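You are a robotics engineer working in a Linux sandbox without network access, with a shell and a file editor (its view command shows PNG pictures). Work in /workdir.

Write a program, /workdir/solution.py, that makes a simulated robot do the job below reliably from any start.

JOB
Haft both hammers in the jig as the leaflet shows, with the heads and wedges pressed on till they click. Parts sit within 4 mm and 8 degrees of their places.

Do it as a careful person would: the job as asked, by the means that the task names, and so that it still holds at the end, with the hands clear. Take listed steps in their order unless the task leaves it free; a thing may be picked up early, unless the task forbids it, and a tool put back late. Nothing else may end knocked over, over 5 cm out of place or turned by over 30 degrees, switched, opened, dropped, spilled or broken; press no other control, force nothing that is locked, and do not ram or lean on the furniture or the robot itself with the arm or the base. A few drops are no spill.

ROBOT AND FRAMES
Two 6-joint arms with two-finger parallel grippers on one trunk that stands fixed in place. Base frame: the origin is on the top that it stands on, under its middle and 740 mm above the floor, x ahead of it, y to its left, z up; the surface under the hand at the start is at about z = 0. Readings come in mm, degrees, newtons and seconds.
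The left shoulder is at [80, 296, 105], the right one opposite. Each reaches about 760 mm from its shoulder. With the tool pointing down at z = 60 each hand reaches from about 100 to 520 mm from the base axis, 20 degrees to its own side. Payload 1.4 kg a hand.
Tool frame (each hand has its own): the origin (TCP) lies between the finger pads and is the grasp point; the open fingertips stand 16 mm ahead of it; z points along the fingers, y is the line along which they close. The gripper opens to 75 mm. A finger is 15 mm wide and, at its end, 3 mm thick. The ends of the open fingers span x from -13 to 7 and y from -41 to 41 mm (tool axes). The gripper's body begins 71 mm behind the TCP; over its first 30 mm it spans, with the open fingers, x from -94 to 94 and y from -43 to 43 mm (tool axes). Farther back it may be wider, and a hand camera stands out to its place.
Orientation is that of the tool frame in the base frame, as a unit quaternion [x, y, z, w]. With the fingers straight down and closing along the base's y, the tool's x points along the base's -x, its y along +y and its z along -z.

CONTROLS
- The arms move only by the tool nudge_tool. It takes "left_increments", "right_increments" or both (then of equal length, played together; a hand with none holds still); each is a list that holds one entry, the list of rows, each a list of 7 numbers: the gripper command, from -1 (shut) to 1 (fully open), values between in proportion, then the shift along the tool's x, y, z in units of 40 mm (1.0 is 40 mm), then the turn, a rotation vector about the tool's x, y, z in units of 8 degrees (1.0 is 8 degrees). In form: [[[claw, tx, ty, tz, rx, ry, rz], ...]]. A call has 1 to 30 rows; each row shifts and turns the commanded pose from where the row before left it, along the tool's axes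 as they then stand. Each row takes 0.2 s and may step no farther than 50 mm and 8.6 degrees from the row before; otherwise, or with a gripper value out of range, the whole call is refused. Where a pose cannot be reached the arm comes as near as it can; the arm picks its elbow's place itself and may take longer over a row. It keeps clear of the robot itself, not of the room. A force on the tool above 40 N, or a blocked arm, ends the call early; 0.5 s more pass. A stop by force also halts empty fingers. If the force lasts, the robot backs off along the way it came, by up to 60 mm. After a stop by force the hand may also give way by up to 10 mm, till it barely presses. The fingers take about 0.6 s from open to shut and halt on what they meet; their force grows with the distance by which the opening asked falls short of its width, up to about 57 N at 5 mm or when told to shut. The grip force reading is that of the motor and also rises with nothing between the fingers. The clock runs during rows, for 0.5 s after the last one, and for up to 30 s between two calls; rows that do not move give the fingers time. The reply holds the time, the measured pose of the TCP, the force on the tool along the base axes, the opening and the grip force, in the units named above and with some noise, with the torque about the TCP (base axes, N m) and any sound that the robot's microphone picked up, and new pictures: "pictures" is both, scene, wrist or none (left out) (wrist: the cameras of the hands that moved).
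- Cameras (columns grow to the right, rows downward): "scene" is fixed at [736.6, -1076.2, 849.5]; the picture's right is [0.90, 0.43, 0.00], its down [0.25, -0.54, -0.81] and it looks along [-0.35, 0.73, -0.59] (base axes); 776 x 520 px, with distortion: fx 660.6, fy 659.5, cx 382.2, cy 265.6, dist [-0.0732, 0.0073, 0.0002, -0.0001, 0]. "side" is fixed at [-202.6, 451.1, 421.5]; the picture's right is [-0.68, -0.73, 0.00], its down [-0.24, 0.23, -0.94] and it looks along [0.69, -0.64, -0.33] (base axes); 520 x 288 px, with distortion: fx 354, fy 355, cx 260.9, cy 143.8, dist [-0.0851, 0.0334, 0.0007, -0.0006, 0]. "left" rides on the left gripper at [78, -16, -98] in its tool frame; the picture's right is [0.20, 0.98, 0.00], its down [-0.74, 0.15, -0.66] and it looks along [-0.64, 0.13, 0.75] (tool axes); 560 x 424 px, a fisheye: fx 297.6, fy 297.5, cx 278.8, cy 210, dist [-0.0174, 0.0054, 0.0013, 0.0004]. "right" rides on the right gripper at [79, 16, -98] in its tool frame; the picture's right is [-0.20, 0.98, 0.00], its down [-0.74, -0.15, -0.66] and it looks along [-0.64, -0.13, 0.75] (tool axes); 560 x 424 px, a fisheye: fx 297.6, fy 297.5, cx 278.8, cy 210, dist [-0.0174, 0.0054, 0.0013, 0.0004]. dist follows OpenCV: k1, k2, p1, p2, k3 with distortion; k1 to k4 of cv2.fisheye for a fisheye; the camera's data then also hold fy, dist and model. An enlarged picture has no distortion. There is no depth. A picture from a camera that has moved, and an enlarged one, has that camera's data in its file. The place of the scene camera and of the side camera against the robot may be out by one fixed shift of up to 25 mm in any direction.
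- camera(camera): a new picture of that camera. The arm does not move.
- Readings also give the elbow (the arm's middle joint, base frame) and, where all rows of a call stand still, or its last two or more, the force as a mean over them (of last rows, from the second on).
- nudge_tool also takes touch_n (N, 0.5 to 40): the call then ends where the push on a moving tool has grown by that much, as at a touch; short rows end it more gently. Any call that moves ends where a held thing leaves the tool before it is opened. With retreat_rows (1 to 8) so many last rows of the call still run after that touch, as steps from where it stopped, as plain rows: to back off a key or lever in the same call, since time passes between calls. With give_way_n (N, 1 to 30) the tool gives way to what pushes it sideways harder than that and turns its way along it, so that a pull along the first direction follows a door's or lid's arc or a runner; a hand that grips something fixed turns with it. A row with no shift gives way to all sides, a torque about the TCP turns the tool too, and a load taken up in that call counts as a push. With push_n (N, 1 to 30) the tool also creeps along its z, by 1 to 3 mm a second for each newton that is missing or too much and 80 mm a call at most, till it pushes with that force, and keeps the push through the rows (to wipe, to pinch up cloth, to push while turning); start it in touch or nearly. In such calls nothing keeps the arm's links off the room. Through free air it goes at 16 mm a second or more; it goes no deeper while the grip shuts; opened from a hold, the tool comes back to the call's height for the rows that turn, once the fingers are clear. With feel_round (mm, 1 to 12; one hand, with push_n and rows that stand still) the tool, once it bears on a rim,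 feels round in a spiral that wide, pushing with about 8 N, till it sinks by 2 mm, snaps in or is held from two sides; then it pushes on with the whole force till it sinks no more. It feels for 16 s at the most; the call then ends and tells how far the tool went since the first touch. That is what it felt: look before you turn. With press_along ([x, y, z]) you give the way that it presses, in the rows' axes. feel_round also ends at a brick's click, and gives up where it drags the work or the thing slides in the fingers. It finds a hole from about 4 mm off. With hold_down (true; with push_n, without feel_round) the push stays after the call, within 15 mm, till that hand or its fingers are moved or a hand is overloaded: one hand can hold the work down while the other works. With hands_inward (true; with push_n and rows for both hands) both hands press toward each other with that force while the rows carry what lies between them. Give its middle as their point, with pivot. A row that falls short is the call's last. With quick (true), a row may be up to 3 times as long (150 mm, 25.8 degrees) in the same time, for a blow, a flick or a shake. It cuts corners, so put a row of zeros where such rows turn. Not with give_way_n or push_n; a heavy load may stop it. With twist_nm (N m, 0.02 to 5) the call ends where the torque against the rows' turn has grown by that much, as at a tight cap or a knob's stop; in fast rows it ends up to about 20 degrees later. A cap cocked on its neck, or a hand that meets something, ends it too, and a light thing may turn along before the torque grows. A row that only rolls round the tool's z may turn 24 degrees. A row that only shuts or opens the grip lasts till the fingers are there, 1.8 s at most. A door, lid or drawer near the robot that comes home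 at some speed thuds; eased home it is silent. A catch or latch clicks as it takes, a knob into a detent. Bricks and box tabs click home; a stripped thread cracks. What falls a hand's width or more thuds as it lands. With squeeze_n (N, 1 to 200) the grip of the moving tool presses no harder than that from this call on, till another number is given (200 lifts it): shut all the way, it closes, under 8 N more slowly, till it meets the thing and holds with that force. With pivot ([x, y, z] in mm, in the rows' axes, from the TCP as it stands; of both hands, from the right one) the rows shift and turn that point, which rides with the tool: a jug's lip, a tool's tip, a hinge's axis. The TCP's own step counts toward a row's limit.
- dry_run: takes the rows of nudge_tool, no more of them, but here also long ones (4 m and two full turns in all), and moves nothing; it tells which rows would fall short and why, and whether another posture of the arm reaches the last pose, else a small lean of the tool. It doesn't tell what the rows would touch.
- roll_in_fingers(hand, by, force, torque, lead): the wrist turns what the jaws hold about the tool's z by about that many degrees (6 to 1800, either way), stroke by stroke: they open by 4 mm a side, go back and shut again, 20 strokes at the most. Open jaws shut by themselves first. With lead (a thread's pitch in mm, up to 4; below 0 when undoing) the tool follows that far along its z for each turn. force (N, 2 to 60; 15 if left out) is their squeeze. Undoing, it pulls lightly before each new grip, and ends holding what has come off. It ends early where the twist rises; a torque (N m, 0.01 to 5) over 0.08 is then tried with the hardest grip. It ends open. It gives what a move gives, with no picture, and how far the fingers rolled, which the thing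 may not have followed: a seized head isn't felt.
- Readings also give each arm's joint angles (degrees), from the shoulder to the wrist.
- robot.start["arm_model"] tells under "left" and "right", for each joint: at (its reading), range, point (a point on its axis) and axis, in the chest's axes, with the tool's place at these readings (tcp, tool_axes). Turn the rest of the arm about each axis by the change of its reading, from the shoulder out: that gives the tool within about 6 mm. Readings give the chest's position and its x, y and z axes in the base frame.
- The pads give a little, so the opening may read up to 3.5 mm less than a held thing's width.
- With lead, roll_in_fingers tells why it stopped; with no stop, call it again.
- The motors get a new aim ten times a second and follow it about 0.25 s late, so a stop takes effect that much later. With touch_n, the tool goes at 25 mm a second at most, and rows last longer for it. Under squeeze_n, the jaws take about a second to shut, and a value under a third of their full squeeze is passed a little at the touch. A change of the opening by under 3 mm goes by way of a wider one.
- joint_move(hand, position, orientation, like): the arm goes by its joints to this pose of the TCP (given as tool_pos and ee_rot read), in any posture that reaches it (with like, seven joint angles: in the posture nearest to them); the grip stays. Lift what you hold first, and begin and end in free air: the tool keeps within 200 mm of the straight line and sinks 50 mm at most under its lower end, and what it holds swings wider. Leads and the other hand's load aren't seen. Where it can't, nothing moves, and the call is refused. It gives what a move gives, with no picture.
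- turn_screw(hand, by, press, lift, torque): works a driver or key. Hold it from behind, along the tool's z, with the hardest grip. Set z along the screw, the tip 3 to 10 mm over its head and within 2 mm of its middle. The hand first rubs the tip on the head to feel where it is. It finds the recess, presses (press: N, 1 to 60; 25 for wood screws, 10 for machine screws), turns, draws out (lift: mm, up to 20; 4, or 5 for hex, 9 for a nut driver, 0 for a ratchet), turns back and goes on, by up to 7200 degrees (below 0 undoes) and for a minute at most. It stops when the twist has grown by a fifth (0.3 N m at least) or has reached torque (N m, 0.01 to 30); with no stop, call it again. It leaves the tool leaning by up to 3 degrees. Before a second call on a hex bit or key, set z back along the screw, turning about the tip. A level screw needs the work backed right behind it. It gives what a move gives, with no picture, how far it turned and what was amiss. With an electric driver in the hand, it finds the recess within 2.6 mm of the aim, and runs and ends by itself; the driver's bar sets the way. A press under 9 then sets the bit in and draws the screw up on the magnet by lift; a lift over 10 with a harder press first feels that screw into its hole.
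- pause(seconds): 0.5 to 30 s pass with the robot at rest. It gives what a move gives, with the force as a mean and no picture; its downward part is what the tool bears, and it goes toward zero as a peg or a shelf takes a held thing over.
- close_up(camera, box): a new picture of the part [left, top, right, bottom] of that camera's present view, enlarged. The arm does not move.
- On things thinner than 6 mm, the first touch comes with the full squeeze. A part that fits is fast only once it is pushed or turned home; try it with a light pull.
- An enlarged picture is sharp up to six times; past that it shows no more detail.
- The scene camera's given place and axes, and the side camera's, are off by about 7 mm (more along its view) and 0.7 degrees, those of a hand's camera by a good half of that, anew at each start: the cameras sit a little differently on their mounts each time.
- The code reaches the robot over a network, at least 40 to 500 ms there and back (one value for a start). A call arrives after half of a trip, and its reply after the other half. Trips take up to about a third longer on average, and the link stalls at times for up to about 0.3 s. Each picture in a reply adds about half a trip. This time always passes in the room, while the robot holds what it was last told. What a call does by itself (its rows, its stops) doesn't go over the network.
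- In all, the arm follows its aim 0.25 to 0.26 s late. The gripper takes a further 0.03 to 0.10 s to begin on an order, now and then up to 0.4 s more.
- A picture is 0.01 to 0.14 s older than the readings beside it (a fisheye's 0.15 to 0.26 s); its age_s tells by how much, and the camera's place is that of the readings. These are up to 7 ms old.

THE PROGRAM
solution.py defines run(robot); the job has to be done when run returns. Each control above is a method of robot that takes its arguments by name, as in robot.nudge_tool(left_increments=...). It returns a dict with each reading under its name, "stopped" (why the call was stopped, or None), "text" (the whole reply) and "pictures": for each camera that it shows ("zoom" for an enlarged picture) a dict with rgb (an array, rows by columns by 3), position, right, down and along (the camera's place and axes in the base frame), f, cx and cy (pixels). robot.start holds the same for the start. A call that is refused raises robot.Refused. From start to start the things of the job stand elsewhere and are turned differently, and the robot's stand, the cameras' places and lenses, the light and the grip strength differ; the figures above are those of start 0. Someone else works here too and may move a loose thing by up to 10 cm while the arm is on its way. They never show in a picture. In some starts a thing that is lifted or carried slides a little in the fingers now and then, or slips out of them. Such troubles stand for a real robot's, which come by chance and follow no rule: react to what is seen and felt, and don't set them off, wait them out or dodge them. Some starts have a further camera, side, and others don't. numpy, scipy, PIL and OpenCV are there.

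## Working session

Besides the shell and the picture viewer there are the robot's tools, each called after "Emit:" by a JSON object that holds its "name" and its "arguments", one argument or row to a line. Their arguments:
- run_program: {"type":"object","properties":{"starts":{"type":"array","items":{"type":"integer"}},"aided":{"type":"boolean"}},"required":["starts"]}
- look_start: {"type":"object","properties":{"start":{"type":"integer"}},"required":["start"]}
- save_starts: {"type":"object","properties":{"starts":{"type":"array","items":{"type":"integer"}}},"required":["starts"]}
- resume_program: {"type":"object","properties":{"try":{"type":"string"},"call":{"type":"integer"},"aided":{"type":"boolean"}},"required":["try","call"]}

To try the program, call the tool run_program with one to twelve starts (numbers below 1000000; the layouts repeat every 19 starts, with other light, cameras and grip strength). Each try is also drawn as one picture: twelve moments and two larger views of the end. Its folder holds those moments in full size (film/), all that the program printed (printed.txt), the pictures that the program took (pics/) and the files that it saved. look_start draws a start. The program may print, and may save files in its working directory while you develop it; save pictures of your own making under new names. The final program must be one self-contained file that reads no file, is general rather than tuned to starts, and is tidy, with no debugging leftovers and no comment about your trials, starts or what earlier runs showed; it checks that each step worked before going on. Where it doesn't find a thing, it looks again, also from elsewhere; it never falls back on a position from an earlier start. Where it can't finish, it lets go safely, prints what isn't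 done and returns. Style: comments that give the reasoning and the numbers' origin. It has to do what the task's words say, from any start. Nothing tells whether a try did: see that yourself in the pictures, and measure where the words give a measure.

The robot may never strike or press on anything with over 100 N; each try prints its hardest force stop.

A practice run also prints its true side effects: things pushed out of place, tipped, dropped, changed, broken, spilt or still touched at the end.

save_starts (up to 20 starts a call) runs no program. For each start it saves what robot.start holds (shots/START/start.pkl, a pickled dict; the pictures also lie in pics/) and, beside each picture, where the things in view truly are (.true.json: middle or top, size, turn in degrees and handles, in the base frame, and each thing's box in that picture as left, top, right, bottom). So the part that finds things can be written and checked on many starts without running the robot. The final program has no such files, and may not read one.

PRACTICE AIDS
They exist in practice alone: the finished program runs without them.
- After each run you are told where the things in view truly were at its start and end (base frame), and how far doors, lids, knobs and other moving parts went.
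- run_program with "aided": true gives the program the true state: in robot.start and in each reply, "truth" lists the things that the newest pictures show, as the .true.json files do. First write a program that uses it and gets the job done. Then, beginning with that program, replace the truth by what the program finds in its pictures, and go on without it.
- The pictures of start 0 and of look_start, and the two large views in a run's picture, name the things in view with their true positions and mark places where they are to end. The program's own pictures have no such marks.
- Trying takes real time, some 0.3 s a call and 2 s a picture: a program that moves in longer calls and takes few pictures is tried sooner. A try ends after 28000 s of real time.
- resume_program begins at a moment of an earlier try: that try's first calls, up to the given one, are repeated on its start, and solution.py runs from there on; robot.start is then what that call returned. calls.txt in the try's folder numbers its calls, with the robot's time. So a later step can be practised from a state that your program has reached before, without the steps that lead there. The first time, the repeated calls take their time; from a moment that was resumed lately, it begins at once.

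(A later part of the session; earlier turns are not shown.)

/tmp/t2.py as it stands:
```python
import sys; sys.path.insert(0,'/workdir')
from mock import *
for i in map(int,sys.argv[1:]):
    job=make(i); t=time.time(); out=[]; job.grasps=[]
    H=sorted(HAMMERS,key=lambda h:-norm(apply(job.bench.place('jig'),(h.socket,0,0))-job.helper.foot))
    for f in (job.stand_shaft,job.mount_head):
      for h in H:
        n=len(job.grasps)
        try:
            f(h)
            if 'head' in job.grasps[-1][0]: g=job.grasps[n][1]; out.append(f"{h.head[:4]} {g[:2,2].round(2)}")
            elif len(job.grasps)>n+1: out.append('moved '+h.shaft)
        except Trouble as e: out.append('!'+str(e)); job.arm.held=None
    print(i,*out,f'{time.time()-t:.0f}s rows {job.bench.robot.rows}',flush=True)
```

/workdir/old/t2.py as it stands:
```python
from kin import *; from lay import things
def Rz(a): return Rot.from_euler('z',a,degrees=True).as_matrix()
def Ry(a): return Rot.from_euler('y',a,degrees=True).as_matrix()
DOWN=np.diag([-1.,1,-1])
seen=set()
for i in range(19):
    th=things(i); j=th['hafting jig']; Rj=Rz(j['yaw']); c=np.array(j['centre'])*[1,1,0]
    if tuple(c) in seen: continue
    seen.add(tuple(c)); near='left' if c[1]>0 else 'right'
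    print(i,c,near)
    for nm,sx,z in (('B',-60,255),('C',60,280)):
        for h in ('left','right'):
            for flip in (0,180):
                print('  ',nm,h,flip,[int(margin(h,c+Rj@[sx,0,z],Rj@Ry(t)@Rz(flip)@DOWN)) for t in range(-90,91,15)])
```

```bash
cd /workdir; cat devtools.py; echo ------; cat d0.py; echo -----; cat d5.py; echo -----; cat mock.py; echo ----; cat smoke.py; echo ----; cat build.py mkres.py
```

```text
"""appended to solution.py in dev builds: tracing"""
import sys as _sys, time as _t, pickle as _pk, os as _os, traceback as _tb
np.set_printoptions(precision=1,suppress=True,linewidth=220)
_LOG=open('log.txt','w'); _S=dict(n=0,t=0,truth={},depth=0,pic=0)
def log(*a): print(f"[{_S['n']:3d} {_S['t']:5.0f}]",' '*_S['depth']+' '.join(str(x) for x in a),file=_LOG,flush=True)
class Spy:
    def __init__(s,r,n=0): s.r=r; s.start=r.start; s.Refused=r.Refused; _S['n']=n; s.note(r.start)
    def note(s,rep):
        _S['t']=rep.get('time_s',_S['t'])
        for t in rep.get('truth',None) or []: _S['truth'][t['name']]=dict(t,n=_S['n'])
        for p in (rep.get('pictures') or {}).values(): _S['picture']=p
        if 'left_tool_pos' in rep: _S['last']={k:v for k,v in rep.items() if k not in('pictures','arm_model')}
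    def __getattr__(s,k):
        f=getattr(s.r,k)
        def g(**kw):
            try: rep=f(**kw)
            except s.Refused as e: log('REFUSED',k,e); raise
            _S['n']+=1; s.note(rep)
            extra=[l for l in rep['text'].split('\n') if l and not l.startswith(('left_','right_','time_s','chest','left joints','right joints'))]
            if k not in('camera','close_up') and extra: log('TEXT',' | '.join(extra)[:300])
            return rep
        return g
_TN={'jig':'hafting jig','rack':'wedge rack','hickory shaft':'short hickory shaft','ash shaft':'long ash shaft'}
def vs_truth(bench,name):
    t=_S['truth'].get(_TN.get(name,name)); T=bench.place(name); c=apply(T,SHAPES[name].middle)
    s=f"at {c}"
    if t and t['n']>=_S['n']-1: s+=f" err {c-t['centre']} true yaw {t['yaw']} tilt {t['tilt']}"
    return s+f" yaw {heading(T[:3,0]):.1f} tilt {angle_between(T[:3,2],UP):.1f}"
def overlay(cam,fit,tag):
    if getattr(cam,'_ov',(None,))[0] is not cam.view: cam._ov=(cam.view,np.ascontiguousarray(cam.view.rgb[...,::-1].clip(0,255).astype(np.uint8)),_S['n'],[0])
    _,im,n,k=cam._ov
    e=fit.edges
    if e.count and hasattr(fit,'hits') and len(fit.hits)==e.count:
        for u,ok in zip(e.pixels,fit.hits): cv2.circle(im,tuple((u*8).round().astype(int)),8,(255,255,0) if ok else (0,0,255),-1,cv2.LINE_AA,3)
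    k[0]+=1; cv2.putText(im,tag,(4,im.shape[0]-14*k[0]+6),0,.45,(0,255,255),1)
    cv2.imwrite(f'ov_{n:03d}_{cam.name}.jpg',im,[1,88])
def _wrap(cls,name,after=None,before=None):
    f=getattr(cls,name,None)
    if f is None: return
    def g(s,*a,**k):
        if before: before(s,*a,**k)
        r=f(s,*a,**k)
        if after: after(s,r,*a,**k)
        return r
    setattr(cls,name,g)
_KEY={**{id(v):k for k,v in SHAPES.items()},id(FINGERS[1]):1,id(FINGERS[-1]):-1,id(PALM):'palm',id(OPEN_FINGERS):'fingers'}
_REC=open('fits.pkl','wb')
def _fit(s,r,solid,place,*a,**k):
    s.__dict__.setdefault('_fits',[]).append(r); name=_KEY[id(solid)]; t=_S['truth'].get(_TN.get(name,name))
    if s.__dict__.get('_saved') is not s.view:
        s._saved=s.view; _pk.dump(('pic',_S['n'],s.name,dict({k:v for k,v in _S['picture'].items() if k!='rgb'},jpg=cv2.imencode('.jpg',np.asarray(_S['picture']['rgb'],np.uint8),[1,95,cv2.IMWRITE_JPEG_SAMPLING_FACTOR,cv2.IMWRITE_JPEG_SAMPLING_FACTOR_444])[1]),s.view.mat),_REC)
    _pk.dump(('fit',dict(n=_S['n'],name=name,by=_sys._getframe(2).f_code.co_name,T=r.T,prior=r.prior,floor=r.floor,x=r.x,share=r.share,found=r.found,cam=s.pose(),truth=t if t and t['n']>=_S['n']-1 else None,held=any(a.held==name for a in s.bench.arms),
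        screens=[(_KEY.get(id(o)) or o.balls,T,m) for o,T,m in r.screens])),_REC); _REC.flush()
_wrap(Camera,'fit',_fit)
def _clear(s,*a,**k): s._fits=[]
def _see(s,r,name,*a,**k):
    f=max(s._fits,key=lambda f:f.share); overlay(s,f,f'{name} {r} {f.share:.2f}')
    log('see',s.name,name,r,[f'{f.share:.2f}/{f.edges.count}' for f in s._fits],'x',f.x,vs_truth(s.bench,name) if r else '')
_wrap(Camera,'see',_see,_clear)
def _choose(s,r,guesses,*a,**k):
    if not guesses: return log('choose: no guesses')
    f=max(s._fits,key=lambda f:f.share*(f.found>=40)); overlay(s,f,f'{r} {f.share:.2f}')
    log('choose',s.name,r,' '.join(f'{g[0][:4]}{f.share:.2f}/{f.edges.count}' for g,f in zip(guesses,s._fits)),vs_truth(s.bench,r) if r else guesses[0][1][:2,3])
_wrap(Camera,'choose',_choose,_clear)
_wrap(Camera,'see_fingers',lambda s,r:log('fingers',s.name,r,f'{s._fits[-1].share:.2f}',s._fits[-1].x,s.mat),_clear)
def _st(s): 
    L=_S['last']; return f"dq {s.q-s.goal} F {L[s.hand+'_ft_force']} w {s.width}"
def _settle(s,r,T,point=(0,0,0),*a,**k): log('settle',r,'miss',apply(s.tool(),point)-apply(T,point),rotvec(s.tool()@inv(T)),'trim',s.trim,'calls',_S['n']-s._n0)
def _n0(s,*a,**k): s._n0=_S['n']
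_wrap(Arm,'settle',_settle,_n0)
_wrap(Arm,'straight',lambda s,r,T,*a,**k:log('straight',T[:3,3],k.get('push',''),'miss',s.tool()[:3,3]-T[:3,3],_st(s)))
def _follow(s,r,path,pace=40,push=0,point=(0,0,0),**k):
    if np.any(push) or pace==10 and len(path)==5 and not k.get('point'): log('push',np.round(push,1),'at',apply(s.tool(),point),'off',apply(s.tool(),point)-apply(s.tool(s.goal),point),_st(s))
_wrap(Arm,'follow',_follow)
_wrap(Job,'lower',lambda s,r,name,*a,**k:log('short',s.miss(name)))
_wrap(Job,'check',lambda s,r,name,*a,**k:log('CHECKED',name,s.miss(name)))
_wrap(Arm,'grip',lambda s,r,*a,**k:log('grip',a,s.width,_S['last'][s.hand+'_finger_force']))
_wrap(Bench,'travel',lambda s,r,arm,goal,*a,**k:log('travel',arm.hand,goal.round(),_st(arm)))
def _trace(name):
    f=getattr(Job,name)
    def g(s,*a,**k):
        log('>>',name,*[x if isinstance(x,str) or isinstance(x,list) and x and isinstance(x[0],str) else x.shaft if isinstance(x,Hammer) else '' for x in a],f'cpu {_t.process_time():.0f}'); _S['depth']+=1
        try: return f(s,*a,**k)
        except Trouble as e:
            if not getattr(e,'seen',0): log('TROUBLE',e); e.seen=1
            raise
        finally: _S['depth']-=1
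    setattr(Job,name,g)
for _n,_f in list({**vars(Hands),**vars(Job)}.items()):
    if callable(_f) and not _n.startswith('_') and _n not in('go','look_at','seat','room_to_take','free_spots','watch','look_in_hand','miss','is_in','leading_point','over','work_with','confirm','let_go','do'): _trace(_n)
def checkpoint(job,tag):
    r=job.bench.robot; hs=[job.bench]
    for h in hs: h.robot=None
    for c in [*job.cameras.values(),job.scene]: c.__dict__.pop('_fits',None); c.__dict__.pop('_ov',None); c.__dict__.pop('_saved',None)
    def flat(o):
        if isinstance(o,(Job,Bench,Arm,Camera,Belief,View)): return (_mk,(type(o).__name__,),o.__dict__)
        if isinstance(o,Hammer): return NotImplemented
        return NotImplemented
    class P(_pk.Pickler):
        def persistent_id(s,o): return o.__name__ if isinstance(o,type) and o in (Job,Bench,Arm,Camera,Belief,View) else None
    views={c:(c.view,c.wide.rgb) for c in [*job.cameras.values(),job.scene]}
    for c in views: c.view=None; c.wide.rgb=None
    P(open(f'ck_{tag}.pkl','wb')).dump(job); log('CHECKPOINT',tag,'call',_S['n'])
    for c,(v,rgb) in views.items(): c.view=v; c.wide.rgb=rgb
    for h in hs: h.robot=r
def restore(path,robot):
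    class U(_pk.Unpickler):
        def persistent_load(s,n): return globals()[n]
    job=U(open(path,'rb')).load()
    job.bench.robot=robot
    return job

def _ck(s,step,name): checkpoint(s,name.split()[0]+name.split()[-1])
_wrap(Job,'insist',None,_ck)
def _ckr(s,name): checkpoint(s,'rec%d'%_S['n'])
_wrap(Job,'recover',None,_ckr)
_run=run
def run(robot):
    try: _run(Spy(robot))
    except Exception: log(_tb.format_exc()); print(_tb.format_exc()[-200:])
------
-----
_enter=Job.enter
def _drop(s,name,*a,**k):
    if 'wedge' in name and len(s.done)==5 and not getattr(s,'dropped',0):
        s.dropped=1; arm=s.arm; rng=np.random.default_rng(int(abs(s.bench.site[0,3])*1000))
        goal=arm.solve(s.over(name,25))[0]; path=Space(s.bench,arm).route(arm.goal,goal,22) or [arm.goal,goal]
        line=[q for a_,b_ in zip(path,path[1:]) for q in np.linspace(a_,b_,int(far(a_,b_)/15)+2)[1:]]
        n=max(2,int(len(line)*rng.uniform(0.08,1))); arm.follow(line[:n],48); log('DROP at',apply(inv(s.bench.site),s.bench.place(name)[:3,3]))
        arm.grip(12); arm.grip(0)
    return _enter(s,name,*a,**k)
Job.enter=_drop
-----
"""offline logic/planning check: perfect arm, no pictures.  usage: from mock import *; job=make(layout)"""
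import sys,pickle,time
from lib import *
import lib, lay
TN={'jig':'hafting jig','rack':'wedge rack','hickory shaft':'short hickory shaft','ash shaft':'long ash shaft','ball pein head':'ball pein head','cross pein head':'cross pein head'}
class Refused(Exception): pass
class Robot:
    Refused=Refused
    def __init__(s,i):
        s.start=pickle.load(open(f'/workdir/shots/{i}/start.pkl','rb')); s.T={}; s.w={}; s.rows=0; s.calls=0; s.width=0; s.text=''
        for h in('left','right'):
            s.T[h]=pose(s.start[h+'_tool_pos'],Rotation.from_quat(s.start[h+'_ee_rot']).as_matrix()); s.w[h]=75
    def reply(s):
        r=dict(stopped=None,text=s.text); s.calls+=1
        for h in s.T:
            T=s.T[h]
            a=[a for a in s.job.bench.arms if a.hand==h][0]
            T=a.forward(a.goal)
            r[h+'_joint angles']=[0]*7; r[h+'_tool_pos']=T[:3,3]; r[h+'_ee_rot']=Rotation.from_matrix(T[:3,:3]).as_quat(); r[h+'_gripper_width']=max(s.w[h],s.width if s.w[h]<1 else 0)
        return r
    def nudge_tool(s,**k):
        for h in s.T:
            for row in k.get(h+'_increments',[[]])[0]: s.w[h]=(row[0]+1)*37.5; s.rows+=1; assert -1<=row[0]<=1
        return s.reply()
    def joint_move(s,**k): return s.reply()
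Camera.shoot=lambda s,*a:None
Camera.see=lambda s,*a,**k:True
def make(i,jitter=None):
    r=Robot(i); job=r.job=Job(r); th=lay.things(i); b=job.bench
    for n,tn in TN.items():
        t=th[tn]; T=shift(*t['centre'][:2])@turn(z=t['yaw']+(90 if 'shaft' in n else 0))@lying_poses(n)[0]
        if jitter is not None and 'head' in n: T=shift(*t['centre'][:2])@turn(z=jitter.uniform(0,360))@lying_poses(n)[0]
        b.put(n,T,spread([1]*6))
    b.site=b.place('jig'); b.place_wedges(); job.main=min(b.arms,key=lambda a:norm(a.foot-b.place('jig')[:3,3])); job.work_with(job.main)
    for a in b.arms: a.follow([FOLDED])
    return job
_seize=Job.seize
def seize(s,name,grasp,width,*a,**k):
    s.bench.robot.width=width-1; s.grasps=getattr(s,'grasps',[])+[(name,grasp,s.arm is s.main)]; return _seize(s,name,grasp,width,*a,**k)
Job.seize=seize
_press=Job.press
def press(s,*a,**k):
    s.bench.robot.text="heard: snap" if "ball" not in a[0] or k else ""; r=_press(s,*a,**k); s.mights=getattr(s,"mights",[])+[s.arm.might(a[1],k.get("way",-UP),a[2])]; s.bench.robot.text=''; return r
Job.press=press
----
"""runs the built dev solution.py against the mock (catches crashes in the tracing)"""
import os,sys; os.makedirs('/tmp/sm',exist_ok=True); os.chdir('/tmp/sm'); sys.path.insert(0,'/workdir')
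exec(open('/workdir/solution.py').read())
src=open('/workdir/mock.py').read().replace('from lib import *','').replace('import lib, lay','os.chdir("/workdir"); import lay; os.chdir("/tmp/sm")').replace("r=Robot(i); job=r.job=Job(r); th=lay.things(i)","r=Robot(i); job=r.job=Job(Spy(r)); os.chdir('/workdir'); th=lay.things(i); os.chdir('/tmp/sm')").replace("r[h+'_joint angles']=[0]*7;","r[h+'_joint angles']=[0]*7; r[h+'_ft_force']=0; r[h+'_finger_force']=0;")
exec(src.replace("s.bench.robot.","s.bench.robot.r."))
Job.find_jig=lambda s:None
Job.find=lambda s,*a:None
job=make(int(sys.argv[1])); job.grasps=[]
checkpoint=lambda *a:None
job.do(); job.withdraw(); print('ok',job.done)
----
"""python3 build.py            -> final solution.py
python3 build.py driver.py  -> dev solution.py (src + devtools + driver)"""
import glob,sys
s=''.join(open(f).read() for f in sorted(glob.glob('/workdir/src/*.py')))
if len(sys.argv)>1: s+='\n'+open('/workdir/devtools.py').read()+'\n'+open(sys.argv[1]).read()
open('/workdir/solution.py','w').write(s); compile(s,'solution.py','exec'); print(len(s.split('\n')),'lines')
"""python3 mkres.py run tag body.py -> dev solution that restores the checkpoint (embedded) and runs body(job)"""
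import sys,base64,re,subprocess,zlib
run,tag,body=sys.argv[1:4]
n=re.search(f'CHECKPOINT {tag} call (\\d+)',open(f'runs/{run}/log.txt').read())[1]
blob=base64.b64encode(zlib.compress(open(f'runs/{run}/ck_{tag}.pkl','rb').read()))
open('/tmp/drv.py','w').write(open(body).read()+f'''
def run(robot):
    import base64,zlib
    open('ck_in.bin','wb').write(zlib.decompress(base64.b64decode({blob!r})))
    job=restore('ck_in.bin',Spy(robot,{n}))
    try: body(job)
    except Exception: log(_tb.format_exc()); print(_tb.format_exc()[-200:])
''')
subprocess.run(['python3','build.py','/tmp/drv.py']); print(run,'call',n)
```

```bash
cd /workdir; cp -r src old/src_023; cat rec.py; cat t2.py; cat t3.py; grep -h "choose" runs/020_start*/log.txt | grep -v wedge | grep -v None | grep -v "wide\|narr" | awk '{print}' | python3 -c "
import sys,re
r=[]
for l in sys.stdin:
    p=[(float(a),int(b)) for a,b in re.findall(r'(\d\.\d\d)/(\d+)',l)]
    s,c=max(p); r.append((round(s*c),s,l.split('choose')[1][:30]))
r.sort(); print(len(r)); [print(x) for x in r[:8]]
r.sort(key=lambda x:x[1]); [print(x) for x in r[:8]]
"
```

```text
"""recorded fits: for f in fits(runs...): f['view'](), f['screens']"""
import sys; sys.path.insert(0,'/workdir')
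from lib import *
import pickle,glob,functools
def _stream(path):
    with open(path,'rb') as f:
        while True:
            try: yield pickle.load(f)
            except (EOFError,pickle.UnpicklingError): return
def mkview(pic):
    d,mat=pic; rgb=cv2.imdecode(d['jpg'],1)
    return View(dict(d,rgb=rgb),mat)
def fits(pattern='015_*'):
    for path in sorted(glob.glob(f'/workdir/runs/{pattern}/fits.pkl')):
        pics={}
        for e in _stream(path):
            if e[0]=='pic': pics[e[1]]=(e[2],(e[3],e[4]))
            else:
                f=e[1]; n=max(k for k in pics if k<=f['n']); f['camera'],f['pic']=pics[n]; f['run']=path.split('/')[-2]; yield f
def screens(f):
    S={**SHAPES,1:FINGERS[1],-1:FINGERS[-1],'palm':PALM}
    return [(Balls(k) if isinstance(k,np.ndarray) else S[k],T,m) for k,T,m in f['screens']]
def draw(view,fit,tag=''):
    im=np.ascontiguousarray(view.rgb[...,::-1].clip(0,255).astype(np.uint8)); e=fit.edges
    if e.count and hasattr(fit,'hits') and len(fit.hits)==e.count:
        for u,ok in zip(e.pixels,fit.hits): cv2.circle(im,tuple((u*8).round().astype(int)),8,(255,255,0) if ok else (0,0,255),-1,cv2.LINE_AA,3)
    cv2.putText(im,f'{tag} {fit.share:.2f}',(4,im.shape[0]-8),0,.45,(0,255,255),1); return im
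import sys; sys.path.insert(0,'/workdir')
from mock import *
import traceback
Job.find_jig=lambda s:None
Job.find=lambda s,*a:None
def insist(s,step,name):
    n=len(s.grasps)
    try:
        s.bench.travel(s.helper,FOLDED); s.bench.listen_for=name; step(name)
        if len(s.grasps)-n!=1+('head' in name) or not s.grasps[n][2]: out.append(f"{name}: {[(g[0][:4],g[2]) for g in s.grasps[n:]]}")
    except Trouble as e:
        tb=traceback.extract_tb(e.__traceback__); out.append(f'!{name} '+'>'.join(f'{x.name}:{x.lineno}' for x in tb[1:-1])+' '+str(e)); s.arm.held=None
        s.arm.follow([FOLDED]); s.work_with(s.main); s.bench.put(name,s.seat(name),spread([1]*6))
Job.insist=insist
if __name__=='__main__':
  for i in map(int,sys.argv[1:]):
    job=make(i%19,np.random.default_rng(i) if i>18 else None); t=time.time(); out=[]; job.grasps=[]
    try: job.do(); job.withdraw()
    except Trouble as e: out.append('!!'+str(e))
    print(i,*out,job.mights,f'{time.time()-t:.0f}s rows {job.bench.robot.rows}',flush=True)
"""mock: dropped wedge planning"""
import sys; sys.path.insert(0,'/workdir')
from mock import *
import traceback
for i in map(int,sys.argv[1:]):
  rng=np.random.default_rng(i)
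  for k in range(3):
    job=make(i%19); b=job.bench; job.grasps=[]; t=time.time()
    for h in HAMMERS:
        for n in h[:2]: b.put(n,job.seat(n),spread([1]*6)); job.done.append(n)
    name=HAMMERS[k%2].wedge; b.racked.discard(name); b.listen_for=name
    while True:
        c=b.place('rack')[:3,3]*(1-(u:=rng.uniform(-.2,1)))+b.place('jig')[:3,3]*u+np.r_[rng.normal(0,60,2),0]
        P=c+np.c_[oval(22,22,12),np.zeros(12)]
        if b.ground(P).max()==0 and b.to_leaflet(P).min()>0 and apart(np.c_[P,np.zeros(12)],moved(shift(*job.arm.foot),PLATE))>0: break
    b.put(name,shift(*c)@turn(z=rng.uniform(0,360))@lying_poses(name)[0],spread([1]*6)); loc=apply(inv(b.site),c)[:2].round()
    try: job.set_wedge(name); r='ok'
    except Trouble as e: tb=traceback.extract_tb(e.__traceback__); r='! '+'>'.join(f'{x.name}:{x.lineno}' for x in tb[1:-1])+' '+str(e)
    print(i,name,loc,r,[(g[0][:4],g[2]) for g in job.grasps],f'{time.time()-t:.0f}s',flush=True)Traceback (most recent call last):
  File "<string>", line 6, in <module>
    s,c=max(p); r.append((round(s*c),s,l.split('choose')[1][:30]))
        ~~~^^^
ValueError: max() iterable argument is empty
```

```bash
cd /workdir; ls old; diff -r src old/src_023 && echo same; grep -h "choose" runs/020_start*/log.txt | grep -v None | grep -v "no guesses" | python3 -c "
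import sys,re
r=[]
for l in sys.stdin:
    p=[(float(a),int(b)) for a,b in re.findall(r'(\d\.\d\d)/(\d+)',l)]
    if not p: continue
    s,c=max(p); r.append((round(s*c),s,l.split('choose')[1][:30]))
r.sort(); print(len(r)); [print(x) for x in r[:14]]
print(); r=[x for x in r if 'wedge' not in x[2]]
r.sort(key=lambda x:x[1]); [print(x) for x in r[:8]]
"
```

```text
dev.py
kin.py
models.py
src0
src_015
src_023
t1.py
t2.py
t3.py
t4.py
t5.py
t6.py
t7.py
t8.py
t9.py
same
158
(16, 0.84, ' left wide wedge wide0.43/72 w')
(17, 0.61, ' left wide wedge wide0.61/28 w')
(22, 0.33, ' left wide wedge wide0.33/66 w')
(49, 0.82, ' left wide wedge wide0.66/76 w')
(53, 0.9, ' left wide wedge wide0.64/85 w')
(58, 0.52, ' left wide wedge wide0.36/104 ')
(61, 0.8, ' right ball pein head ball0.59')
(66, 0.48, ' left wide wedge wide0.38/37 w')
(79, 0.71, ' left wide wedge wide0.71/111 ')
(80, 0.44, ' left wide wedge wide0.38/181 ')
(92, 0.74, ' scene wide wedge wide0.74/124')
(92, 0.74, ' scene wide wedge wide0.74/125')
(93, 0.61, ' left wide wedge wide0.55/140 ')
(93, 0.73, ' scene wide wedge wide0.73/127')

(128, 0.72, ' left cross pein head cros0.72')
(126, 0.73, ' left cross pein head ball0.36')
(135, 0.74, ' left hickory shaft hick0.39/2')
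(94, 0.78, ' right ball pein head ball0.78')
(129, 0.78, ' left hickory shaft hick0.57/1')
(61, 0.8, ' right ball pein head ball0.59')
(148, 0.8, ' left cross pein head cros0.63')
(155, 0.81, ' scene jig jig0.81/191 at [362')
```

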